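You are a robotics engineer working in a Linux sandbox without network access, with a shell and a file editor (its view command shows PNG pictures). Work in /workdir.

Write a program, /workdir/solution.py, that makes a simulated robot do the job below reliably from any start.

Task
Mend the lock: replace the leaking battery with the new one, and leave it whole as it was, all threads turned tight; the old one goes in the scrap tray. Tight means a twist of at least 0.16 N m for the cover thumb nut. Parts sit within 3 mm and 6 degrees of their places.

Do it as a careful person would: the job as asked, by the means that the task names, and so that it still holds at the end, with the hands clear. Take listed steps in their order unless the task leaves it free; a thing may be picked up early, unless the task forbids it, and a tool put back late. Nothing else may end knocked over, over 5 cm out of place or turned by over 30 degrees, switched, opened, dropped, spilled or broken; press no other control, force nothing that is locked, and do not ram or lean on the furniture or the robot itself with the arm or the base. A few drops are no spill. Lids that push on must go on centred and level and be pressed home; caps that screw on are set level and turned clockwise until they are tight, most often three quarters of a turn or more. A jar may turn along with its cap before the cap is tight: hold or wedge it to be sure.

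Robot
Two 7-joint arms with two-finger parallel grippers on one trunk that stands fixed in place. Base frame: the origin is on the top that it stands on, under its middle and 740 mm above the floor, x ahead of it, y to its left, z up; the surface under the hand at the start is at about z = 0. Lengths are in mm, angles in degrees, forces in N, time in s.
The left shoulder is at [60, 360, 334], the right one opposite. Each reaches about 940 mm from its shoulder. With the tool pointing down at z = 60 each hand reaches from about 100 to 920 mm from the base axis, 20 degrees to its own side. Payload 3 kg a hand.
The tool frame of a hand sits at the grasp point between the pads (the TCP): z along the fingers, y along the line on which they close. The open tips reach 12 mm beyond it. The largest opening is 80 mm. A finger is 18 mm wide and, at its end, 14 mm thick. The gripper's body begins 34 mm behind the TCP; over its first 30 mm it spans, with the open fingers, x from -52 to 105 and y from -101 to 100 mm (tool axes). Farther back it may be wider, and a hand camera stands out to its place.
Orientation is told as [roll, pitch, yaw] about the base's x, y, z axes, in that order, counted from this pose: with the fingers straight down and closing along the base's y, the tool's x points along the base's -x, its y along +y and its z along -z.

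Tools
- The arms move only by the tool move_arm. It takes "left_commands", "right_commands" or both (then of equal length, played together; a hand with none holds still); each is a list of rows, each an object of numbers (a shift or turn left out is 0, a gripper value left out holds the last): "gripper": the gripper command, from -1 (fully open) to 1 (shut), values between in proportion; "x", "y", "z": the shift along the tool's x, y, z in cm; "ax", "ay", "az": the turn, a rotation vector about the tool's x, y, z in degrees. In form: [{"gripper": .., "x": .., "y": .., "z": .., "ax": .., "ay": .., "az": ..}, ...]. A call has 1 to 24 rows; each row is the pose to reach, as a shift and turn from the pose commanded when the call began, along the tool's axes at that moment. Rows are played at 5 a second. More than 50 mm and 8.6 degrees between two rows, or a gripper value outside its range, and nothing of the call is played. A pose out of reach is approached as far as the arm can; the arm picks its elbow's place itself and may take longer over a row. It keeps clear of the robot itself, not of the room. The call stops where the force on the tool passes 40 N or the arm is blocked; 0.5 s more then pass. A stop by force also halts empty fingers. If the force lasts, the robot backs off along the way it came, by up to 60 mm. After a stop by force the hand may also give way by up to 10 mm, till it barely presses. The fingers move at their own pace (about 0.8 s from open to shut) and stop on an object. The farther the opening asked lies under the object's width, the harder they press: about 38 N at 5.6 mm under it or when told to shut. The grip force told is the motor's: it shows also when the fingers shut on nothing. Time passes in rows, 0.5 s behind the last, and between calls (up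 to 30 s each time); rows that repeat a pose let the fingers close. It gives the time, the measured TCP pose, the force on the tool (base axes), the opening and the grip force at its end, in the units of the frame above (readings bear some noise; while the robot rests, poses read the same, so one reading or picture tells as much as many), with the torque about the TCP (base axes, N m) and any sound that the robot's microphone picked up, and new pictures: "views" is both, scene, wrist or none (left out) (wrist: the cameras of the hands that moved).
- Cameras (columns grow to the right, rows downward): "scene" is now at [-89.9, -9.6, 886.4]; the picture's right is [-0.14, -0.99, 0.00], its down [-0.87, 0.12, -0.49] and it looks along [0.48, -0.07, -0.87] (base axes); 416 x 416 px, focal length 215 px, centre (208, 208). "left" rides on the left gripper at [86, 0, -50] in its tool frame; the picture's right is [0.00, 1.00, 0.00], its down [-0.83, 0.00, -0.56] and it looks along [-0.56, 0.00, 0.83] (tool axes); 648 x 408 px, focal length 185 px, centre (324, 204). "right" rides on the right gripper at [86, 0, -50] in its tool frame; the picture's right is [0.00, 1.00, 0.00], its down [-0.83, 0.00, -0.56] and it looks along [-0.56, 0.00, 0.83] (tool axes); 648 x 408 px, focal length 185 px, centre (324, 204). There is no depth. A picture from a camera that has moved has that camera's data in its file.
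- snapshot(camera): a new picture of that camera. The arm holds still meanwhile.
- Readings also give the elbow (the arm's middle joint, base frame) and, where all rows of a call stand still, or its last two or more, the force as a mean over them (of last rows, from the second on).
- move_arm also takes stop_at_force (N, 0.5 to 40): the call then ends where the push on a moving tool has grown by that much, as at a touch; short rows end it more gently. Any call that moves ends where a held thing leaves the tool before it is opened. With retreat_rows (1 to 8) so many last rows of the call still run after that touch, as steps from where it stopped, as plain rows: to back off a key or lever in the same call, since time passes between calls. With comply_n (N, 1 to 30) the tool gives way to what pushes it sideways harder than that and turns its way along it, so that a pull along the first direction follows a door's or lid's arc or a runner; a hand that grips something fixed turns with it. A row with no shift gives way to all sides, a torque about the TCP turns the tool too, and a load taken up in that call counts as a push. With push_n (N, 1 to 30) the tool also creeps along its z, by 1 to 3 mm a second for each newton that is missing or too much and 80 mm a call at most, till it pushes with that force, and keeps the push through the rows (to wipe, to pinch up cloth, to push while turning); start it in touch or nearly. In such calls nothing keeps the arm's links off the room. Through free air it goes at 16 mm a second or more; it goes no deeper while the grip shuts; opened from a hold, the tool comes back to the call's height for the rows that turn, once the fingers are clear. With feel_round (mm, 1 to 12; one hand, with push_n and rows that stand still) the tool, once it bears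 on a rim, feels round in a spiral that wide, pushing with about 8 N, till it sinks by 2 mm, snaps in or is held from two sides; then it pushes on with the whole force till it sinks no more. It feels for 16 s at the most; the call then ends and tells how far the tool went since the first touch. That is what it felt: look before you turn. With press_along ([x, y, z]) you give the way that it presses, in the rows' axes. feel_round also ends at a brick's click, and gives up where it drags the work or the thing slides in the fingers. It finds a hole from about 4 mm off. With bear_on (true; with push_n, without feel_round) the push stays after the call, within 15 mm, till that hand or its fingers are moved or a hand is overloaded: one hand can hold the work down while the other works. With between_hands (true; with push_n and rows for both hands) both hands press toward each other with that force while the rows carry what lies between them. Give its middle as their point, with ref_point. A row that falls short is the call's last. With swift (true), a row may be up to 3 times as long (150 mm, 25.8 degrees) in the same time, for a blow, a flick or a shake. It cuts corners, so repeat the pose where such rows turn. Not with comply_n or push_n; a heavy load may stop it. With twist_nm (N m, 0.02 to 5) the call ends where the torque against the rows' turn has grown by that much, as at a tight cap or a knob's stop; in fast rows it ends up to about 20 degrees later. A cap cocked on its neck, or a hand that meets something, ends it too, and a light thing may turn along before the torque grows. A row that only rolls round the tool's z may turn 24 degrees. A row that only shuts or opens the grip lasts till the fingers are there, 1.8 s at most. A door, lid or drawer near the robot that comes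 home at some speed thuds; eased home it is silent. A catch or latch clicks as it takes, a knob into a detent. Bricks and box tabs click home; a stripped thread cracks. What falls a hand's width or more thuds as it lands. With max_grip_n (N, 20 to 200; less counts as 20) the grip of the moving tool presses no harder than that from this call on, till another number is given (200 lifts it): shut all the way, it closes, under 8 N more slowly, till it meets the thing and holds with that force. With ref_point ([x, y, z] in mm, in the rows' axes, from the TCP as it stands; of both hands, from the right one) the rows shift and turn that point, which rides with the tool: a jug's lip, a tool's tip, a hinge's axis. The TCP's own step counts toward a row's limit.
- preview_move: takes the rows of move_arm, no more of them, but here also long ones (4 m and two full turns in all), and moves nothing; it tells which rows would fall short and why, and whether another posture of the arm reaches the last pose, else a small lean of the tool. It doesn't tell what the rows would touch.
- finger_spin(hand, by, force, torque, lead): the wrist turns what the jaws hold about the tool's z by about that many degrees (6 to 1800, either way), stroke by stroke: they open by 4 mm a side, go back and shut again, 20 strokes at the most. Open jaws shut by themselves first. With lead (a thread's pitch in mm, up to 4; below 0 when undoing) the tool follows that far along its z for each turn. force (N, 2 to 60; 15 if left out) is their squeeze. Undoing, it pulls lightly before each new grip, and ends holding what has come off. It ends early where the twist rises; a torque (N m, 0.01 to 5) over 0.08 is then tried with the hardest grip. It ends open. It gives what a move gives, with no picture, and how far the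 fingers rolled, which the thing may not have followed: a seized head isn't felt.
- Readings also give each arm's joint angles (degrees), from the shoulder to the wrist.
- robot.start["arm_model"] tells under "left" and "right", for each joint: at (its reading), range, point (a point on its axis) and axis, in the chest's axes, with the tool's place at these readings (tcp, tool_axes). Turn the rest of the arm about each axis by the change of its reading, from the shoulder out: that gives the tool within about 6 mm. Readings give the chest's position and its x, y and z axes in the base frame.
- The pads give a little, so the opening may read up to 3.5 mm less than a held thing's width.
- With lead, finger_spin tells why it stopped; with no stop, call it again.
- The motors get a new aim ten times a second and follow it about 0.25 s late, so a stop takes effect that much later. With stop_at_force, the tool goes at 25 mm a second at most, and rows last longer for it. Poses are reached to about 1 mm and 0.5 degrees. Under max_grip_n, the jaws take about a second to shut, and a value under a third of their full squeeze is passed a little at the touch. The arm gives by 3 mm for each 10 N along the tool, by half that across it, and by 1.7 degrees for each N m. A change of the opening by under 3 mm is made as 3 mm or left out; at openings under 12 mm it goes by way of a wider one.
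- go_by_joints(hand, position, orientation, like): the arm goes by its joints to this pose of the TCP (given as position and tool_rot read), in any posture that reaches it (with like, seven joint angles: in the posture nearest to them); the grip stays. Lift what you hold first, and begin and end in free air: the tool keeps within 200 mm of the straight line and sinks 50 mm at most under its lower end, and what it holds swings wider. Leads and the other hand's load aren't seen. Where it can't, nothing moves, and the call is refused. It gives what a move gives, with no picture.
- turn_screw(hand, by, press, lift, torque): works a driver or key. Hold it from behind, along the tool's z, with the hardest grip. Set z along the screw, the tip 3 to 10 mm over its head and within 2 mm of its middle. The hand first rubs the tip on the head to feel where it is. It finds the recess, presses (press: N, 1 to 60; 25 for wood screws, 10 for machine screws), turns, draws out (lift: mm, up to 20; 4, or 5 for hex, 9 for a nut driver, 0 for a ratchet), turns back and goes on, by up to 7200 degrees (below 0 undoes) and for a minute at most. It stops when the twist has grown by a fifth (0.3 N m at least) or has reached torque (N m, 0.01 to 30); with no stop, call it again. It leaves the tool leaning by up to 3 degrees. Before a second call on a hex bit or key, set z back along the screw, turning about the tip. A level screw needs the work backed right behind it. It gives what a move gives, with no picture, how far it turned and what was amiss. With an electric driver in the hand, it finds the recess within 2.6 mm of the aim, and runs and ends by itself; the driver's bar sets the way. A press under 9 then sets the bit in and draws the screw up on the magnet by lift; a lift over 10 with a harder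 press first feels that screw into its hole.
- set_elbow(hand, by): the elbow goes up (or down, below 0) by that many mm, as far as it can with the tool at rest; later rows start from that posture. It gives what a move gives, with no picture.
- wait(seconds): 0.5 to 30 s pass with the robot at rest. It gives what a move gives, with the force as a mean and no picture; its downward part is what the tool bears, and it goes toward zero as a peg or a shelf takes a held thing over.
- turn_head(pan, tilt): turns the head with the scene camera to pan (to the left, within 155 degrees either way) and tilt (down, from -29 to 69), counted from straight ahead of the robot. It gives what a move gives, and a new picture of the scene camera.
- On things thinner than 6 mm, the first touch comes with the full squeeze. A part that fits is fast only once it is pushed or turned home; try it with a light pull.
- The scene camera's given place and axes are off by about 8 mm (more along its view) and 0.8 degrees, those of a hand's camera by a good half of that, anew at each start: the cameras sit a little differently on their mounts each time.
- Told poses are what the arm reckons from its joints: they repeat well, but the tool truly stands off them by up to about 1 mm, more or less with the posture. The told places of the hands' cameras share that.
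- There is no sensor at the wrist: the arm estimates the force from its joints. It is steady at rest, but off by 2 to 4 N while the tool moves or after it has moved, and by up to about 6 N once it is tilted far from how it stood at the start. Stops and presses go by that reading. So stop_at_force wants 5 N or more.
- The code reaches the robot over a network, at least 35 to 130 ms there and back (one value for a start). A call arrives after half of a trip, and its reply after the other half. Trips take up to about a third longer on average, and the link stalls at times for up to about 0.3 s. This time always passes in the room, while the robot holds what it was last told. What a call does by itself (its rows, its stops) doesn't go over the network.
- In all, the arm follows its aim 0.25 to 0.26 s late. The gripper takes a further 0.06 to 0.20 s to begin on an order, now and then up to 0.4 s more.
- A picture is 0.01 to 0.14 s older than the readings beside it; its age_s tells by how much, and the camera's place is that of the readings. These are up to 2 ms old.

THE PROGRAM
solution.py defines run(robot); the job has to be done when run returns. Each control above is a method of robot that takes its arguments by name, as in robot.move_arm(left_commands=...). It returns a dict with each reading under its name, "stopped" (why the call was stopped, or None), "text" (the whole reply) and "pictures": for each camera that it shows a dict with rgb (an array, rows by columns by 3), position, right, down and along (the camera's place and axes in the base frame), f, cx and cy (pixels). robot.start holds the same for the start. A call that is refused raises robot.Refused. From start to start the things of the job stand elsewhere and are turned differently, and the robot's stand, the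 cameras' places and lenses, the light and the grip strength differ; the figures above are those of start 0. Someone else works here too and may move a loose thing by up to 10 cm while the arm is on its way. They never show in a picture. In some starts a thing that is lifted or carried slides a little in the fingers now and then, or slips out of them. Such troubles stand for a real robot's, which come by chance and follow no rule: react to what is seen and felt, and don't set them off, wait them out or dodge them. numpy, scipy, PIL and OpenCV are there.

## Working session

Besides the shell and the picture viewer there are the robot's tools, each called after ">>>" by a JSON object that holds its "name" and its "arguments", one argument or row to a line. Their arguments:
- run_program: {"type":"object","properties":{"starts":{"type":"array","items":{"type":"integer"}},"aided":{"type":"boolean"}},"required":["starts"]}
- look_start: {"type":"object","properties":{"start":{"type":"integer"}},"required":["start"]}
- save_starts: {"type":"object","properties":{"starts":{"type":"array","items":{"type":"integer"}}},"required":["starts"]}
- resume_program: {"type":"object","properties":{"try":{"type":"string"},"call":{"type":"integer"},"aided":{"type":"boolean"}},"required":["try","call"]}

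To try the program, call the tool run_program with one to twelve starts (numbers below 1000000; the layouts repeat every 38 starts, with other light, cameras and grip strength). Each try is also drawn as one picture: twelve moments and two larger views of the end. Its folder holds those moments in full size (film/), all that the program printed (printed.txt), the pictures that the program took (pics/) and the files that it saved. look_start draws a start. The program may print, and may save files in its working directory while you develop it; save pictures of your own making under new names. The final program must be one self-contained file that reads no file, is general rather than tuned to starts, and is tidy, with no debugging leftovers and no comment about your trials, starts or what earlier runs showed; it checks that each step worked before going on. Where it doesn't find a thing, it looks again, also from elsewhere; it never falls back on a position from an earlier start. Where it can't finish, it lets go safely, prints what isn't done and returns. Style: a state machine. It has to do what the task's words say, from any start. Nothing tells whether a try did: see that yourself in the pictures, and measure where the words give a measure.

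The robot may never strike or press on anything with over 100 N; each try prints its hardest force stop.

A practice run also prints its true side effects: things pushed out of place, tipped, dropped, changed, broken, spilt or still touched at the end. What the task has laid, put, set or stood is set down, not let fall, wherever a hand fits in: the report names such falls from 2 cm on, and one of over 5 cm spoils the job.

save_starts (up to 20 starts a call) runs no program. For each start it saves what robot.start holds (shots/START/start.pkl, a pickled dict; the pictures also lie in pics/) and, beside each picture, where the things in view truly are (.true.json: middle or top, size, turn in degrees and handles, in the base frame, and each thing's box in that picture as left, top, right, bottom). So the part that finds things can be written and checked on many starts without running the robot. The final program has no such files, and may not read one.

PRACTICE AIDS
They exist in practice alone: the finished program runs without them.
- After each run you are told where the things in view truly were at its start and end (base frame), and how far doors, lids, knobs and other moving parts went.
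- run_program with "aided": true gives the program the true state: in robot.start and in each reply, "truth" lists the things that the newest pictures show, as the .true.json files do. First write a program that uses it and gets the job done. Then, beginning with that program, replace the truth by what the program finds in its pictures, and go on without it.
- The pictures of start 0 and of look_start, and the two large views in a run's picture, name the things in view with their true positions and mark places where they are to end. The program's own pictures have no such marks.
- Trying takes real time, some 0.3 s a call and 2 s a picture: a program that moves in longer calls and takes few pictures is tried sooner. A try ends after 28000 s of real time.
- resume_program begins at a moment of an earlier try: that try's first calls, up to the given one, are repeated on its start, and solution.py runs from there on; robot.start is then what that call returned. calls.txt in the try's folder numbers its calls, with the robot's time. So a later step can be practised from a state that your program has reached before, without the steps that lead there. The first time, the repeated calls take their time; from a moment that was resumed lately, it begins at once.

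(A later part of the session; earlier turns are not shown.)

```bash
cd /workdir && ls && cat mk.sh && wc -l src/*.py && cat src/a_geometry.py src/b_things.py
```

```text
col.pkl
e1.py
ed.py
final.py
fl.py
grid.py
hl.py
jl.py
k_t.py
kin0.py
lg.sh
mk.sh
mkres.py
mont.py
old
open.pkl
pics
pr.sh
q1.py
q10.py
q11.py
q12.py
q13.py
q14.py
q15.py
q16.py
q17.py
q2.py
q3.py
q4.py
q5.py
q6.py
q7.out
q7.py
q8.py
q9.py
r1.out
r2.out
reg.py
runs
shots
solution.py
src
start0
t.py
t2.py
t3.py
t4.py
tab.py
topng.py
v
v_leaf.py
v_top.py
vlib.py
#!/bin/bash
cd /workdir; cat src/[a-f]_*.py > final.py
if [ "$1" = final ]; then cp final.py solution.py; else cat final.py src/x_log.py $1 > solution.py; fi
python3 -m pyflakes final.py 2>/dev/null; python3 -c "import solution"; wc -l final.py
   175 src/a_geometry.py
   129 src/b_things.py
   248 src/c_vision.py
   215 src/d_arm.py
   341 src/e_room.py
   551 src/f_job.py
    28 src/x_e1.py
    18 src/x_e2.py
     1 src/x_layouts.py
    71 src/x_log.py
    11 src/x_res.py
     4 src/x_stop.py
    28 src/x_top.py
  1820 total
"""Replaces the leaking battery of a key-card door lock.

The left arm takes the lock apart (lever, thumb turn, two thumb nuts, cover, clamp, battery) and
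builds it up again in the reverse order; the right arm helps where the left cannot reach. Things
are found by fitting their outlines to the pictures. The job is a state machine (class Job) that
moves one part at a time and checks each move. Lengths are in mm, angles in degrees, forces in N.
"""
import itertools
import re
from collections import Counter
from dataclasses import dataclass
from enum import Enum
from functools import lru_cache

import cv2
import numpy as np
from scipy.optimize import least_squares
from scipy.spatial.transform import Rotation

UP = np.array([0.0, 0.0, 1.0])
DOWN = np.diag([-1.0, 1.0, -1.0])
UPRIGHT = np.eye(4)


class Trouble(Exception):
    """A step went wrong and has to be tried again."""


class Blocked(Trouble):
    """An arm met something on its way."""


class Stuck(Exception):
    """A step went wrong too often."""


# ---------------------------------------------------------------- geometry
# A frame is a 4 x 4 matrix. A tool pose is [x, y, z, roll, pitch, yaw], the yaw not wrapped.

def turn(roll=0.0, pitch=0.0, yaw=0.0):
    return Rotation.from_euler("xyz", [roll, pitch, yaw], degrees=True).as_matrix()


def frame(position=(0, 0, 0), rotation=np.eye(3)):
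    matrix = np.eye(4)
    matrix[:3, :3], matrix[:3, 3] = rotation, position
    return matrix


def flat(x=0.0, y=0.0, z=0.0, yaw=0.0):
    return frame((x, y, z), turn(yaw=yaw))


def twist(six):
    return frame(six[:3], Rotation.from_rotvec(six[3:], degrees=True).as_matrix())


def apply(matrix, points):
    return np.asarray(points, float) @ matrix[:3, :3].T + matrix[:3, 3]


def inverse(matrix):
    return frame(-matrix[:3, :3].T @ matrix[:3, 3], matrix[:3, :3].T)


def heading(matrix):
    return float(np.degrees(np.arctan2(matrix[1, 0], matrix[0, 0])))


def tilt(matrix):
    return float(np.degrees(np.arccos(np.clip(matrix[2, 2], -1, 1))))


def levelled(matrix):
    return flat(*matrix[:2, 3], 0, heading(matrix))


def distance(first, second):
    return float(np.linalg.norm(first[:3, 3] - second[:3, 3]))


def angle(first, second):
    return float(np.degrees(Rotation.from_matrix(first[:3, :3].T @ second[:3, :3]).magnitude()))


def wrap(degrees, period=360.0):
    return (degrees + period / 2) % period - period / 2


def ramp(values, zero, one):
    return np.clip((values - zero) / (one - zero), 0.0, 1.0)


def lattice(*axes):
    return np.stack(np.meshgrid(*axes, indexing="ij"), -1).reshape(-1, len(axes)).astype(float)


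def tool_frame(pose):
    return frame(pose[:3], turn(*pose[3:]) @ DOWN)


def tool_pose(matrix):
    angles = Rotation.from_matrix(matrix[:3, :3] @ DOWN).as_euler("xyz", degrees=True)
    return np.r_[matrix[:3, 3], angles]


def shifted(pose, z=0.0, yaw=0.0):
    return pose + np.array([0, 0, z, 0, 0, yaw])


def backed(pose, length):
    return np.r_[apply(tool_frame(pose), [0, 0, -length]), pose[3:]]


def box(length, width, foot, top, x=0.0, y=0.0):
    return np.array([[1, 1], [-1, 1], [-1, -1], [1, -1]]) * [length / 2, width / 2] + [x, y], foot, top


def rounded(length, width, radius, foot, top):
    angles = np.radians(lattice(range(0, 360, 90), (0, 45, 90)).sum(1))
    middles = box(length - 2 * radius, width - 2 * radius, foot, top)[0].repeat(3, 0)
    return middles + radius * np.c_[np.cos(angles), np.sin(angles)], foot, top


def cylinder(radius, foot, top, x=0.0, y=0.0):
    angles = np.radians(np.arange(0, 360, 22.5))
    return np.c_[x + radius * np.cos(angles), y + radius * np.sin(angles)], foot, top


class Shape:
    """A union of upright convex prisms (outline, foot, top), with points along their edges and filling them."""

    def __init__(self, *prisms):
        self.prisms, self.corners, self.planes, samples = prisms, [], [], []
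        for outline, foot, top in prisms:
            low, high = (np.c_[outline, np.full(len(outline), z)] for z in (foot, top))
            along = np.roll(low, -1, 0) - low
            out = np.cross(along, UP) / np.linalg.norm(along, axis=1)[:, None]
            self.corners.append(np.r_[low, high])
            self.planes.append((np.r_[out, [UP, -UP]], np.r_[(out * low).sum(1), top, -foot]))
            for i in range(len(outline)):
                edges = [(high[i], along[i], UP, out[i] if top > foot else -UP, out[i] + UP * (top > foot))]
                if top > foot:
                    edges += [(low[i], along[i], -UP, out[i], out[i] - UP),
                              (low[i], high[i] - low[i], out[i], out[i - 1], out[i] + out[i - 1])]
                for start, way, face, other, outward in edges:
                    length = np.linalg.norm(way)
                    count = int(np.clip(length / 2, 2, 50))
                    samples += [(start + way * (k + 0.5) / count, way / length, face, other, outward)
                                for k in range(count)]
        self.points, self.tangents, self.faces, self.others, self.outward = np.transpose(samples, (1, 0, 2))
        self.low, self.high = self.points.min(0), self.points.max(0)
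        self.filling = np.vstack([lattice(*(np.linspace(low, high, int((high - low) / step) + 2) for low, high, step
                                            in zip(corners.min(0), corners.max(0), (18, 18, 1000))))
                                  for corners in self.corners])

    def rested(self, rotation):
        """The frame in which this shape, turned so, lies on the table."""
        return frame((0, 0, -min((self.points @ rotation[2]).min(), 0)), rotation)

    def placed(self, x, z):
        return Shape(*((outline + [x, 0], foot + z, top + z) for outline, foot, top in self.prisms))

    def hides(self, pose, eye, points):
        """Tells for each point whether this shape stands between it and the eye."""
        back = inverse(pose)
        eye = apply(back, eye)
        rays = apply(back, points) - eye
        hidden = np.zeros(len(points), bool)
        for normals, offsets in self.planes:
            rates = rays @ normals.T + 1e-9
            crossings = (offsets - 0.3 - normals @ eye) / rates
            enter = np.where(rates < 0, crossings, 0.0).max(1)
            hidden |= enter < np.where(rates > 0, crossings, 1.0).min(1).clip(max=1.0)
        return hidden


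# ---------------------------------------------------------------- the things of the job
# The lock's x runs from its battery end to its thumb turn end, its y along the lever, its z up from
# the table. A part has the same axes and its origin in its foot.

# Hue, its spread, and the ramps (from 0 to 1) of saturation and of value, the lit table being white.
COLOURS = {
    "wood": (28, 14, (0.2, 0.45), (0.03, 0.08)),
    "yellow": (47, 7, (0.2, 0.8), (0.08, 0.16)),
    "orange": (27, 8, (0.3, 0.85), (0.1, 0.3)),
    "red": (2, 10, (0.2, 0.45), (0.05, 0.12)),
    "green": (135, 30, (0.25, 0.5), (0.02, 0.05)),
    "blue": (215, 15, (0.25, 0.55), (0.1, 0.25)),
    "grey": (0, 180, (0.55, 0.4), (0.8, 0.62)),
    "black": (0, 180, (-1, 0), (0.3, 0.14)),
}


@dataclass(eq=False)
class Thing:
    name: str
    shape: Shape
    looks: list                 # (shape, colour): the outlines to go by; no colour is any edge
    period: float = 180.0       # the turn after which it is the same again
    place: str = "astray"       # astray (to be found), table, loose (toppled or elsewhere), lock, tray or hand
    pose: np.ndarray = None
    rests: tuple = (UPRIGHT,)   # the frames in which it can lie; a quarter turn of pitch brings it nearer upright
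    guises: tuple = (UPRIGHT,)  # those of them that differ in outline

    def rest(self, pose):
        """The way of lying that is nearest to a frame."""
        return min(self.rests, key=lambda rest: tilt(pose @ inverse(rest)))

    def lay(self, pose):
        """Enters it as lying on the table at about a frame."""
        rest = self.rest(pose)
        self.pose, self.place = levelled(pose @ inverse(rest)) @ rest, "table" if rest is UPRIGHT else "loose"


@dataclass(eq=False)
class Part(Thing):
    seat: np.ndarray = None     # its frame in the lock
    grip: np.ndarray = None     # the tool's frame in the part
    width: float = 0.0          # between the fingers
    opening: float = 0.0        # of the fingers while they pass it
    lead_in: float = 0.0        # how far over its seat it meets its pins, spindle or brackets
    fastening: str = None       # snap or thread
    fast: bool = False          # it was felt to go home

    def side_grip(self, rest, pitch, yaw=0.0):
        """The tool's frame in the part, and the width there, to take its last prism as it lies toppled.

        After a quarter turn the fingertips still about clear the table.
        """
        x, y, z = apply(rest, self.shape.corners[-1]).T
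        tool = [min(x.mean(), x.max() - 12 * (pitch != 0)), 0, max(z.mean(), z.max() - 16, 16.5), 0, pitch, yaw]
        return inverse(rest) @ tool_frame(tool), np.ptp(y)


def make_part(name, prisms, colour, seat, grip, width, opening, lead_in, sides=(), **more):
    """Sides are the yaws of the faces on which the part may land."""
    shape = Shape(*prisms)
    aside, over = ([shape.rested(turn(pitch=pitch) @ turn(yaw=yaw)) for yaw in sides] for pitch in (-90, 180))
    guises = [rest for rest, yaw in zip(aside, sides) if yaw < more.get("period", 180)] + over[:len(prisms) > 1]
    more = {"looks": [(shape, colour)], "place": "lock", **more,
            "rests": (UPRIGHT, *aside, *over), "guises": (UPRIGHT, *guises)}
    return Part(name, shape, seat=flat(seat[0], 0, seat[1]), grip=tool_frame([0, 0, grip[0], 0, 0, grip[1]]),
                width=width, opening=opening, lead_in=lead_in, **more)


BLOCK = Shape(box(299.5, 109.5, 0, 36))
BLOCK_TOP = Shape(box(299.5, 109.5, 36, 36))
WORKS = Shape(box(262, 49, 36, 41), box(110, 36, 41, 48, -48), box(56, 36, 41, 50, 70),
              box(24, 24, 41, 60, 26), box(8, 8, 60, 96, 26), box(6, 6, 50, 86, 70),
              *(box(9, 9, 41, 86, x) for x in (-116, 116)), *(box(5, 5, 41, 68, -22.5, y) for y in (-20, 20)))
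CIRCUIT = Shape(box(57, 41, 42, 43.6, 76))
COVER = [box(270, 58.3, 0, 36)]
WINDOW = Shape(box(70, 36, 36, 36, -55))
LEVER = [box(18.5, 124.4, 30, 42, 0, 52.4), box(18, 8.5, 2.2, 30, 0, 109.5), box(21.8, 21.8, 1.6, 30)]
KNOB = [box(12.6, 29.8, 1.4, 21.5)]
KNOB_FACES = (frame((0, 0, 1.4), DOWN), 1), (flat(z=21.5), -1)      # the one with the socket, and the top
BATTERY = [box(104.5, 29.8, 0.8, 16.3)]
LABEL = lattice(np.arange(-42, -13, 1), np.arange(-5, 6, 1), [17])
BATTERY_TOP = Shape(box(104.5, 29.8, 16.3, 16.3))
NUT = [cylinder(12.1, 3.5, 14.3)]
THREAD_TURNS, THREAD_LENGTH = 6, 6.0
TRAY = Shape(box(150, 100, 0, 4), *(box(150, 3, 4, 30, 0, y) for y in (-48.5, 48.5)),
             *(box(3, 100, 4, 30, x) for x in (-73.5, 73.5)))
TRAY_OUTSIDE = Shape(rounded(150.4, 100.3, 10, 6, 28.7))
TRAY_FLOOR = 4.0
BOARD = Shape(cylinder(125, 0, 8))
PAGE = Shape(box(420, 315, 0, 0))
PAGE_REST = frame((0, -8, 132), turn(roll=56))
LEAFLET = Shape(*(box(500, 220 - 20 * k, 0, 30 * k + 30, 0, 10 * k - 10) for k in range(9)))
PILLARS = Shape(cylinder(45, 0, 500), *(cylinder(75, 0, 400, 60, y) for y in (-360, 360)))
HAND = [box(44, 204, -50, -34), box(64, 208, -110, -50, -3), box(26, 40, -92, -47, -41),
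        box(77, 36, -68, -49, 58.5), box(94, 36, -100, -68, 67), box(90, 90, -260, -110)]
SIGHT = np.linspace([0, 0, 6], [86, 0, -120], 10)
TUMBLE = (-32, 53)              # the tool's pitch when it takes a toppled part, and when it sets it down


def make_parts():
    """The lock's parts in the order in which they come off, and the new battery."""
    return [
        make_part("lever", LEVER, "black", (26, 74), (26, -90), 22.7, 38, 22, (0, 180), period=360, fastening="snap"),
        make_part("thumb turn", KNOB, "red", (70, 74), (15, -90), 12.5, 30, 12,
                  range(0, 360, 90), fastening="snap"),
        *(make_part(name, NUT, "yellow", (x, 73), (14, 0), 23.3, 36, 13, range(0, 360, 45), period=45,
                    fastening="thread") for name, x in (("far nut", 116), ("near nut", -116))),
        make_part("cover", COVER, None, (0, 37), (31, 0), 57.9, 74, 32, period=360,
                  looks=[(WINDOW, "black"), (Shape(*COVER), None)]),
        make_part("clamp", [box(17.8, 49.3, 0.5, 10.2)], "orange", (-22.5, 58), (13.8, 0), 49.3, 64, 11, (0, 180)),
        make_part("old battery", BATTERY, None, (-48, 41), (16, 0), 29.5, 44, 8, period=360,
                  looks=[(Shape(*BATTERY), "grey"), (BATTERY_TOP, None)]),
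        make_part("new battery", BATTERY, "blue", (-48, 41), (16, 0), 29.5, 44, 8, period=360, place="astray"),
    ]


def fingers(opening):
    """The open fingers in the tool's frame."""
    return [box(length, width, foot, top, 0, side * (opening + width) / 2) for side in (-1, 1)
            for length, width, foot, top in ((19, 14, -8, 12), (20, 26, -20, -8), (24, 44, -34, -20))]


@lru_cache
def hand_points(opening):
    """Points that fill the hand, and the camera's line of sight while it hovers."""
    return np.r_[Shape(*HAND, *fingers(opening)).filling, SIGHT]
```

```bash
cd /workdir && cat src/c_vision.py
```

```text
# ---------------------------------------------------------------- seeing

class View:
    """One picture, balanced so that the lit table is white. Blinds are (shape, frame) that hide things."""

    def __init__(self, picture, mount=np.eye(4), hand=()):
        axes = np.array([picture[name] for name in ("right", "down", "along")], float).T
        self.camera = frame(picture["position"], Rotation.from_matrix(axes).as_matrix()) @ mount
        self.focal, self.centre = picture["f"], np.array([picture["cx"], picture["cy"]]) - 0.5
        self.hand, self.blinds = list(hand), []
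        rgb = cv2.GaussianBlur(np.asarray(picture["rgb"], np.float32), (0, 0), 0.6) + 0.5
        self.size = np.array(rgb.shape[1::-1])
        pixels = rgb[:rgb.shape[0] * 2 // 3:3, ::3].reshape(-1, 3)
        paleness = pixels.min(1) / pixels.max(1)
        pale = pixels[paleness >= min(0.7, np.percentile(paleness, 80))]
        light = pale.sum(1)
        low, high = np.percentile(light, [60, 90])
        self.rgb = rgb / np.median(pale[(light >= low) & (light <= high)], 0).astype(np.float32)
        self.hue, self.saturation, self.value = cv2.split(cv2.cvtColor(self.rgb + 0.02, cv2.COLOR_RGB2HSV))
        self.brightness, self.masks = np.log(cv2.GaussianBlur(self.value, (0, 0), 1)), {}

    def mask(self, colour):
        """How well each pixel fits a named colour, from 0 to 1; "print" is fine detail of any colour."""
        if colour == "print" and colour not in self.masks:
            smooth = cv2.GaussianBlur(self.value, (0, 0), 2)
            self.masks[colour] = ramp(cv2.GaussianBlur(np.abs(self.value / smooth - 1), (0, 0), 2.5), 0.02, 0.08)
        if colour not in self.masks:
            hue, spread, saturation, value = COLOURS[colour]
            shade = ramp(self.saturation, *saturation) * ramp(self.value, *value)
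            self.masks[colour] = shade * ramp(np.abs(wrap(self.hue - hue)), spread + 5, spread)
        return self.masks[colour]

    def spread(self, colour, point, width):
        """A colour's mask, grown by what that width at that point measures in the picture."""
        size = int(np.clip(width * self.focal / np.linalg.norm(point - self.camera[:3, 3]), 5, 90))
        return cv2.dilate(self.mask(colour), np.ones((size, size)))

    def project(self, points, camera=None):
        back = inverse(self.camera if camera is None else camera)
        local = apply(back, np.reshape(points, (-1, 3))).reshape(np.shape(points))
        return local[..., :2] / np.maximum(local[..., 2:], 1.0) * self.focal + self.centre

    def sample(self, image, points):
        pixels = np.clip(np.rint(self.project(points)), 0, self.size - 1).astype(int)
        return image[pixels[..., 1], pixels[..., 0]]

    def shows(self, points):
        pixels = self.project(points)
        seen = ((pixels > 3) & (pixels < self.size - 4)).all(1) & (apply(inverse(self.camera), points)[:, 2] > 15)
        for shape, pose in self.hand + self.blinds:
            seen[seen] = ~shape.hides(pose, self.camera[:3, 3], points[seen])
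        return seen

    def outline(self, shape, pose):
        """The visible outline: which points of the shape are on it, their pixels and the outward normals there."""
        eye = self.camera[:3, 3]
        sight = apply(inverse(pose), eye) - shape.points
        rim = ((sight * shape.faces).sum(1) > 0) != ((sight * shape.others).sum(1) > 0)
        beyond = apply(pose, shape.points[rim] + 0.6 * shape.outward[rim])
        rim[rim] = self.shows(apply(pose, shape.points[rim])) & ~shape.hides(pose, eye, beyond)
        local = shape.points[rim]
        pixels = self.project(apply(pose, local))
        along = self.project(apply(pose, local + 0.1 * shape.tangents[rim])) - pixels
        inward = self.project(apply(pose, local - 0.1 * shape.outward[rim])) - pixels
        normals = along[:, ::-1] * [1, -1] / (np.linalg.norm(along, axis=1)[:, None] + 1e-9)
        return rim, pixels, normals * -np.sign((normals * inward).sum(1))[:, None]

    def offsets(self, pixels, normals, colour, reach):
        """How far along each normal the colour ends or, with no colour, any edge lies; NaN if nowhere."""
        if not len(pixels):
            return np.zeros(0)
        steps = np.arange(-reach - 2, reach + 2.01, 0.5)
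        image = self.mask(colour) if colour else self.rgb
        profile = 0
        for side in (-1, 0, 1):
            centres = pixels + side * normals[:, ::-1] * [1, -1]
            spots = (centres[:, None] + normals[:, None] * steps[:, None]).astype(np.float32)
            profile = profile + cv2.remap(image, spots, None, cv2.INTER_LINEAR, borderMode=cv2.BORDER_REPLICATE) / 3
        change = profile[:, 2:-4] - profile[:, 4:-2]
        if colour:
            strength = (profile[:, :-6] - profile[:, 6:] + change) / 2
        else:
            grey = change.mean(2, keepdims=True)
            strength = 4.5 * np.linalg.norm(2 * (change - grey) + grey, axis=2)
        steps = steps[3:-3]
        best = np.argmax((strength * np.exp(-0.5 * (steps / reach) ** 2))[:, 1:-1], 1) + 1
        before, peak, after = (strength[np.arange(len(best)), best + k] for k in (-1, 0, 1))
        between = 0.25 * (before - after) / np.minimum(before - 2 * peak + after, -1e-6)
        return np.where(peak > 0.2, steps[best] + np.clip(between, -0.5, 0.5), np.nan)


def fit(views, rounds, pose, doubt, axes=None, mount_doubt=(0,) * 6):
    """Fits a frame, and with mount_doubt the camera's mount, to outlines; returns it and the mount's change.

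    A round is (reach in pixels, looks). The doubts tell how far it may be off along and about
    three axes; 0 holds that one.
    """
    axes = frame(pose[:3, 3]) if axes is None else axes
    spread = np.r_[doubt, mount_doubt].astype(float)
    cameras, free = [view.camera for view in views], spread > 0

    def unpack(values):
        change = np.zeros(12)
        change[free] = values * spread[free]
        return axes @ twist(change[:6]) @ inverse(axes) @ pose, twist(change[6:])

    def misfit(values, found, scale):
        placed, mount = unpack(values)
        gaps = np.concatenate([((view.project(apply(placed, local), camera @ mount) - pixels) * normals).sum(1) - off
                               for view, camera, local, pixels, normals, off in found])
        return np.r_[np.sign(gaps) * scale * np.sqrt(np.log1p((gaps / scale) ** 2)), values]

    values = np.zeros(free.sum())
    for reach, looks in rounds:
        found = []
        for (view, camera), (shape, colour) in itertools.product(zip(views, cameras), looks):
            rim, pixels, normals = view.outline(shape, unpack(values)[0])
            off = view.offsets(pixels, normals, colour, reach)
            found.append((view, camera, *(each[np.isfinite(off)] for each in (shape.points[rim], pixels, normals, off))))
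        values = least_squares(misfit, values, args=(found, reach / 4), method="lm", xtol=1e-3, max_nfev=200).x
        for view, camera in zip(views, cameras):
            view.camera = camera @ unpack(values)[1]
    return unpack(values)


def agreement(views, looks, pose):
    """The share of the visible outlines that lies on edges of the pictures; sides and ends count alike."""
    hits, ends = [], []
    for view, (shape, _) in itertools.product(views, looks):
        rim, pixels, normals = view.outline(shape, pose)
        hits += list(np.abs(view.offsets(pixels, normals, None, 3)) < 1.1)
        ends += list(np.abs(shape.tangents[rim, 0]) < 0.7)
    hits, ends, share = np.array(hits, bool), np.array(ends, bool), sum(hits) / max(len(hits), 12)
    return np.sqrt(np.prod([(hits[group].sum() + 4 * share) / (group.sum() + 4) for group in (ends, ~ends)]))


def rounds_for(looks, reaches):
    """Rounds that close in, by colour where there is one, and end on the edges."""
    coloured, plain = [look for look in looks if look[1]], [(shape, None) for shape, _ in looks]
    return [(reach, coloured or plain) for reach in reaches] + [(2, plain), (1.5, plain)]


def refine(views, looks, pose, doubt, reaches=(8, 4, 2), **more):
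    """Fits a frame by colour and by edges alone; returns the better of the two."""
    plain = [(shape, None) for shape, _ in looks]
    poses = [fit(views, rounds, pose, doubt, **more)[0]
             for rounds in (rounds_for(looks, reaches), [(reach, plain) for reach in (4, 2, 1.5)])]
    return max(poses, key=lambda pose: agreement(views, looks, pose))


def hollow(view, face):
    """Above 0 if the face across a frame's z is dark in its middle, below if not; larger the better it is seen."""
    sight = apply(inverse(face), view.camera[:3, 3])
    middle, flanks = (apply(face, lattice(np.linspace(-2, 2, 5), spots, [0])) for spots in ((-1, 0, 1), (-9, -7, 7, 9)))
    dark = 1 - np.sort(view.sample(view.value, middle))[:6].mean() / np.sort(view.sample(view.value, flanks))[:8].mean()
    return max(sight[2] / np.linalg.norm(sight) - 0.08, 0) * (dark - 0.15) * view.shows(middle).all()


def average(values, weights):
    return (values * weights).sum(-1) / np.maximum(weights.sum(-1), 1e-9)


class Patch:
    """The top of a prism as it rests, known by its colour. Its points: the top, rings around top and foot."""

    def __init__(self, corners, colour, rest):
        square = lattice(np.linspace(-1, 1, 5), np.linspace(-1, 1, 5), [1])
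        corners, self.colour = apply(rest, corners), colour
        middle, half = (corners.max(0) + corners.min(0)) / 2, np.ptp(corners, axis=0) / 2
        ring = square[np.abs(square[:, :2]).max(1) == 1] * (half * [1.08, 1.08, 1] + [5, 5, 0])
        self.points = apply(inverse(rest), middle + np.r_[square * half * [0.8, 0.8, 1], ring, ring * [1, 1, -1]])
        self.top = self.points[:25]

    def score(self, view, points, seen):
        """How much more the top shows the colour than what is around it."""
        top, high, low = np.split(view.sample(view.mask(self.colour), points), [25, 41], -1)
        return average(top, seen[:25]) - average(np.minimum(high, low), seen[25:41])


class Crust:
    """The grey top of the leaking battery, known by its white label and the pale crust at the other end."""
    colour = "grey"
    points = top = lattice(np.linspace(-45, 45, 12), (-10, -6, 0, 6, 10), [16.3])

    def score(self, view, points, seen):
        """How far the brightness follows that pattern, beyond what chance gives."""
        (x, y, _), values, total = self.top.T, view.sample(view.brightness, points), 0
        pattern = np.exp(-np.minimum(((x + 20) / 26) ** 8 + (y / 3.5) ** 2, ((x - 28) / 14) ** 2 + (y / 8) ** 2))
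        for end in (seen & (x < 6), seen & (x > 6)):
            first, second = (each - average(each, end)[..., None] for each in (values, pattern))
            total += average(first * second, end) / np.sqrt(average(first ** 2, end) * average(second ** 2, end) + 1e-4)
        return (total / 2 - 0.2) * ramp(average(view.sample(view.mask(self.colour), points), seen), 0, 0.3)


def likeness(views, marks, poses):
    """For frames close to the first one: how well the marks that are visible show."""
    scores = []
    for mark, view in itertools.product(marks, views):
        points = mark.points @ poses[:, :3, :3].transpose(0, 2, 1) + poses[:, None, :3, 3]
        seen = view.shows(points[0])
        scores.append((mark.score(view, points, seen), seen[:len(mark.top)].mean()))
    return average(*map(np.transpose, zip(*scores)))


def climb(views, marks, pose, doubt):
    """Moves a frame by random steps that get smaller to where the marks show best; returns (score, frame)."""
    chance = np.random.default_rng(0)
    for size in (1, 1, 0.6, 0.6, 0.3, 0.3):
        steps = chance.normal(size=(150, 6)) * np.multiply(doubt, size) * (np.arange(150) > 0)[:, None]
        poses = np.repeat(pose[None], len(steps), 0)
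        poses[:, :3, :3] = Rotation.from_rotvec(steps[:, 3:], degrees=True).as_matrix() @ pose[:3, :3]
        poses[:, :3, 3] += steps[:, :3]
        scores = likeness(views, marks, poses)
        pose = poses[np.argmax(scores)]
    return scores.max(), pose


def search(views, marks, rests, area, yaws, count=3):
    """Tries a thing at all places of the area (x and y range) and at all yaws; returns the best (score, frame)."""
    best = []
    for rest in rests:
        top = apply(rest, marks[0].top)
        anchor, sides = top.mean(0), np.ptp(top[:, :2], axis=0)
        spots = lattice(*(np.arange(*span, np.clip(sides.min() / 5, 5, 14)) for span in area), [anchor[2]])
        seen = np.array([view.shows(spots) for view in views])
        near = np.array([view.sample(view.spread(marks[0].colour, spots.mean(0), sides.min()), spots) for view in views])
        turns = np.arange(*yaws, np.clip(900 / sides.max(), 6, 20))
        pairs = lattice(np.flatnonzero((seen & (near > 0.5)).any(0)), range(len(turns))).astype(int)
        rotations, scores = np.array([turn(yaw=yaw).T for yaw in turns]), np.zeros(len(pairs))
        for mark in marks:
            offsets, whole = (apply(rest, mark.points) - anchor) @ rotations, np.ones(len(mark.points), bool)
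            for batch in np.array_split(np.arange(len(pairs)), len(pairs) // 4000 + 1):
                rows, columns = pairs[batch].T
                for view, share in zip(views, seen / (seen.sum(0) + 0.3 * (len(views) - seen.sum(0)))):
                    scores[batch] += share[rows] * mark.score(view, spots[rows, None] + offsets[columns], whole)
            kept = np.argsort(-scores)[:6000]
            pairs, scores = pairs[kept], scores[kept]
        for _ in range(count):
            if not len(scores) or scores[0] < 0.1 * len(marks):
                break
            places, angles = spots[pairs[:, 0]], turns[pairs[:, 1]]
            best.append((scores[0] / len(marks), flat(*places[0], angles[0]) @ frame(-anchor) @ rest))
            kept = np.linalg.norm(places - places[0], axis=1) > sides.max() / 2
            kept |= np.abs(wrap(angles - angles[0], yaws[1] - yaws[0])) > 50
            pairs, scores = pairs[kept], scores[kept]
    return sorted(best, key=lambda pair: -pair[0])
```

```bash
cd /workdir && cat src/d_arm.py
```

```text
# ---------------------------------------------------------------- moving

def eased(length, speed):
    """The shares of a way that are done after each row, with a gentle start and stop."""
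    for count in itertools.count(1):
        rising = 14.0 * (np.arange(count) + 0.6)
        steps = np.minimum(speed, np.minimum(rising, rising[::-1]))
        if steps.sum() >= length:
            return np.cumsum(steps) / steps.sum()


class Arm:
    """One arm and its camera. aim is the pose that it is commanded to, pose the measured one."""
    SPAN = (250.0, 695.0)       # from the shoulder to the wrist, with the elbow well inside its range
    LOWEST = 185.0              # the wrist's height at which the forearm clears the lock
    HOVER = 70.0                # how far over a part the hand stops to look
    WRIST = (-157.0, 68.0)      # the last joint's range, well inside its ends
    PARKED = ((500, 420, 420), [50, -28, -48, 124, -20, 78, 8])
    READY = ((480, 300, 330), [5, -10, 0, 138, 0, 53, 0])
    GIVE = 0.36                 # along the tool, in mm for each N

    def __init__(self, robot, side):
        self.robot, self.side = robot, side
        self.sign = 1.0 if side == "left" else -1.0
        self.shoulder = np.array([60.0, 360.0 * self.sign, 334.0])
        self.mount, self.heard = None, ""
        self.read(robot.start)
        self.aim = self.pose

    def read(self, reply):
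        self.opening, self.joints = reply[self.side + "_opening"], reply[self.side + "_joint angles"]
        self.pose = self.wound(np.r_[reply[self.side + "_position"], reply[self.side + "_tool_rot"]], self.joints[6])
        self.heard += " ".join(re.findall("heard:.*", reply["text"]))
        return reply

    def polar(self, position):
        x, y = position[..., 0] - self.shoulder[0], position[..., 1] - self.shoulder[1]
        return np.hypot(x, y), np.degrees(np.arctan2(y, x))

    def wrist(self, pose):
        """About where the last joint stands at a pose."""
        return self.sign * (pose[..., 5] - self.polar(pose)[1])

    def strain(self, pose):
        return abs(self.wrist(pose) - sum(self.WRIST) / 2)

    def stretch(self, tool, shifts=np.zeros(3)):
        """For a tool frame, at each of many shifts: 0 well within reach, 300 at about its near, far or low end."""
        axis, excess = tool[:3, 2], []
        for length in (207, 207 + self.HOVER):
            top = shifts + tool[:3, 3] - length * axis - self.shoulder
            outward = (top * [1, 1, 0]) @ (np.eye(3) - np.outer(axis, axis))
            wrist = top - 88 * outward / np.linalg.norm(outward, axis=-1, keepdims=True)
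            span, height = np.linalg.norm(wrist, axis=-1), wrist[..., 2] + self.shoulder[2]
            excess += [10 * (self.SPAN[0] - span), 15 * (span - self.SPAN[1]), 12 * (self.LOWEST - height)]
        return np.max(excess, 0).clip(0)

    def effort(self, tool, shifts):
        """Like stretch, but with the end of the last joint's range too."""
        azimuth = self.polar(shifts + tool[:3, 3])[1]
        strain = np.abs(wrap(self.sign * (tool_pose(tool)[5] - azimuth) - np.mean(self.WRIST)))
        return np.maximum(self.stretch(tool, shifts), 6 * (strain - 95))

    def wound(self, pose, wrist=sum(WRIST) / 2):
        """The same pose, with the yaw that brings the last joint nearest to an angle."""
        return shifted(pose, yaw=self.sign * 360.0 * np.round((wrist - self.wrist(pose)) / 360.0))

    def pose_at(self, tool):
        return self.wound(tool_pose(tool))

    def sweep(self, goal, count, bulge=0.0):
        """Poses from the aim to a goal, round the shoulder."""
        shares = np.linspace(0, 1, count)
        poses = self.aim + np.outer(shares, goal - self.aim)
        radius, azimuth = (first + shares * (last - first) for first, last in zip(*map(self.polar, (self.aim, goal))))
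        radius, azimuth = radius + bulge * np.sin(np.pi * shares), np.radians(azimuth)
        poses[:, :2] = self.shoulder[:2] + radius[:, None] * np.c_[np.cos(azimuth), np.sin(azimuth)]
        return poses

    def rows(self, poses):
        here, rows = inverse(tool_frame(self.aim)), []
        for pose in poses:
            step = here @ tool_frame(pose)
            spin, expected = Rotation.from_matrix(step[:3, :3]).as_rotvec(degrees=True), self.aim[5] - pose[5]
            if abs(expected) > 150 and spin[2] * expected < 0:
                spin *= 1 - 360.0 / np.linalg.norm(spin)
            rows.append(dict(zip(("x", "y", "z", "ax", "ay", "az"), map(float, np.r_[step[:3, 3] / 10, spin]))))
        return rows

    def misses(self, poses):
        """The indices of those poses, taken in turn, that are out of reach."""
        text = self.robot.preview_move(**{self.side + "_commands": self.rows(poses)})["text"]
        return [int(row) - 1 for rows in re.findall(r"fall short: row ([\d, ]+)", text)
                for row in re.findall(r"\d+", rows)]

    def reaches(self, pose, hover=HOVER):
        """Tells whether the arm can come down to a pose from that far behind it."""
        above = backed(pose, hover)
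        way = self.sweep(above, 7)[1:]
        way[:, 2] = max(250.0, above[2])
        return max(self.misses([*way, above, pose]), default=0) < len(way)

    def play(self, poses, openings=(), **options):
        """Plays a row for each pose; returns why the call ended early, or None."""
        rows, start = self.rows(poses), self.aim
        for index, opening in dict(openings).items():
            rows[index]["gripper"] = float(np.clip(1 - opening / 40, -1, 1))
        reply = self.read(self.robot.move_arm(**{self.side + "_commands": rows}, **options))
        ended = reply["stopped"] or ("out of reach" if "out of reach" in reply["text"] else None)
        way = poses[-1] - start
        if "on the row's line" in reply["text"] and np.linalg.norm(way[:3]) > 0.5:
            self.aim = start + way * np.dot(self.pose[:3] - start[:3], way[:3]) / np.dot(way[:3], way[:3])
        else:
            self.aim = self.pose if ended else poses[-1]
        if "left the tool" in reply["text"]:
            raise Trouble("it slipped out of the fingers")
        return ended

    def follow(self, path, speed, opening=None, **options):
        """Moves through the poses of a path, by speed mm a row at most; returns why it ended early, or None."""
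        path = np.vstack([self.aim, path])
        legs = np.diff(path, axis=0)
        lengths = np.maximum(np.linalg.norm(legs[:, :3], axis=1), np.linalg.norm(legs[:, 3:], axis=1) * speed / 7.8)
        marks = np.r_[0, np.cumsum(lengths + 1e-6)]
        calls = int(np.ceil(len(eased(marks[-1], speed)) / 21))
        for call in range(calls):
            stations = (call + eased(marks[-1] / calls, speed)) * marks[-1] / calls
            poses = np.array([np.interp(stations, marks, column) for column in path.T]).T
            ended = self.play(poses, {} if opening is None else {0: opening}, **options)
            if ended:
                return ended
        return None

    def strays(self):
        off = np.abs(self.pose - self.aim)
        return off[:3].max() > 1.2 or off[3:].max() > 0.7

    def go(self, *path, speed=40.0, opening=None):
        """Moves through free air and comes to rest at the path's end."""
        ended = self.follow(path, speed, opening)
        if not ended and self.strays():
            self.wait()
        if (self.strays() or ended == "out of reach") and np.abs(self.pose - path[-1]).max() < 25:
            self.aim = self.pose
            ended = self.follow(path[-1], 15.0)
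        if ended:
            raise (Trouble if ended == "out of reach" else Blocked)(f"the {self.side} arm stopped: {ended}")

    def back_off(self):
        """Backs along the tool; where the robot's own body is in the way, it goes ahead too."""
        try:
            self.go(backed(self.aim, self.HOVER), speed=25)
        except Trouble:
            self.go(backed(self.aim, self.HOVER) + [50, 0, 0, 0, 0, 0], speed=25)

    def touch(self, goal, slack=0.0, force=8.0):
        """Moves slowly toward a goal; tells whether it met something. Farther than slack from it, it makes sure."""
        for _ in range(3):
            before = self.pose
            ended = self.follow(goal, 4.0, stop_at_force=force)
            if ended == "out of reach":
                raise Trouble(f"the {self.side} arm stopped: {ended}")
            if not ended or abs(self.pose[2] - goal[2]) < slack or abs(self.pose[2] - before[2]) < 1:
                break
        return bool(ended)

    def feel(self, width):
        """Presses lightly and feels round until what it holds sinks in."""
        self.play([self.aim] * 3, push_n=10, feel_round=width)
        self.aim = self.pose

    def press(self, force):
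        """Presses down on what it touches, and eases off again."""
        self.play([shifted(self.aim, -force * self.GIVE * share) for share in (0.3, 0.6, 0.8, 1, 1, 1, 1, 0.5, 0.05)])

    def grip(self, opening, **options):
        self.play([self.aim], {0: opening}, **options)

    def wait(self):
        self.read(self.robot.wait(seconds=0.5))

    def posture(self, posture):
        (x, y, z), joints = posture
        self.read(self.robot.go_by_joints(hand=self.side, position=[x, y * self.sign, z], orientation=[0, 0, 0],
                                          like=joints))
        self.aim = self.pose

    def unwind(self):
        """Where the elbow has swung aside: rises, away from the shoulder, and takes the ready posture again."""
        if abs(self.joints[2]) > 50:
            out = (self.aim[:2] - self.shoulder[:2]) * max(380 / self.polar(self.aim)[0] - 1, 0)
            self.follow(shifted(self.aim, 60), 30.0)
            self.follow(np.r_[self.aim[:2] + out, self.READY[0][2], self.aim[3:]], 30.0)
            self.posture(self.READY)

    def look(self):
        picture = self.robot.snapshot(camera=self.side)["pictures"][self.side]
        hand = Shape(*HAND[:2], *fingers(self.opening)), tool_frame(self.pose)
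        return View(picture, np.eye(4) if self.mount is None else self.mount, [hand])

    def roll_range(self):
        """The lowest and the highest yaw to which the hand can roll where it is."""
        ends = []
        for wrist in self.WRIST:
            span = self.sign * (wrist - self.wrist(self.aim))
            yaws = np.linspace(0, span, min(int(abs(span) / 10) + 2, 24))
            missed = self.misses([shifted(self.aim, yaw=yaw) for yaw in yaws])
            ends.append(self.aim[5] + (yaws[max(missed[0] - 1, 0)] - 5 * np.sign(span) if missed else span))
        return min(ends), max(ends)

    def roll_rows(self, start, yaw):
        return [shifted(start, yaw=step) for step in
                np.linspace(0, yaw - start[5], int(abs(yaw - start[5]) / 23) + 2)[1:]]
```

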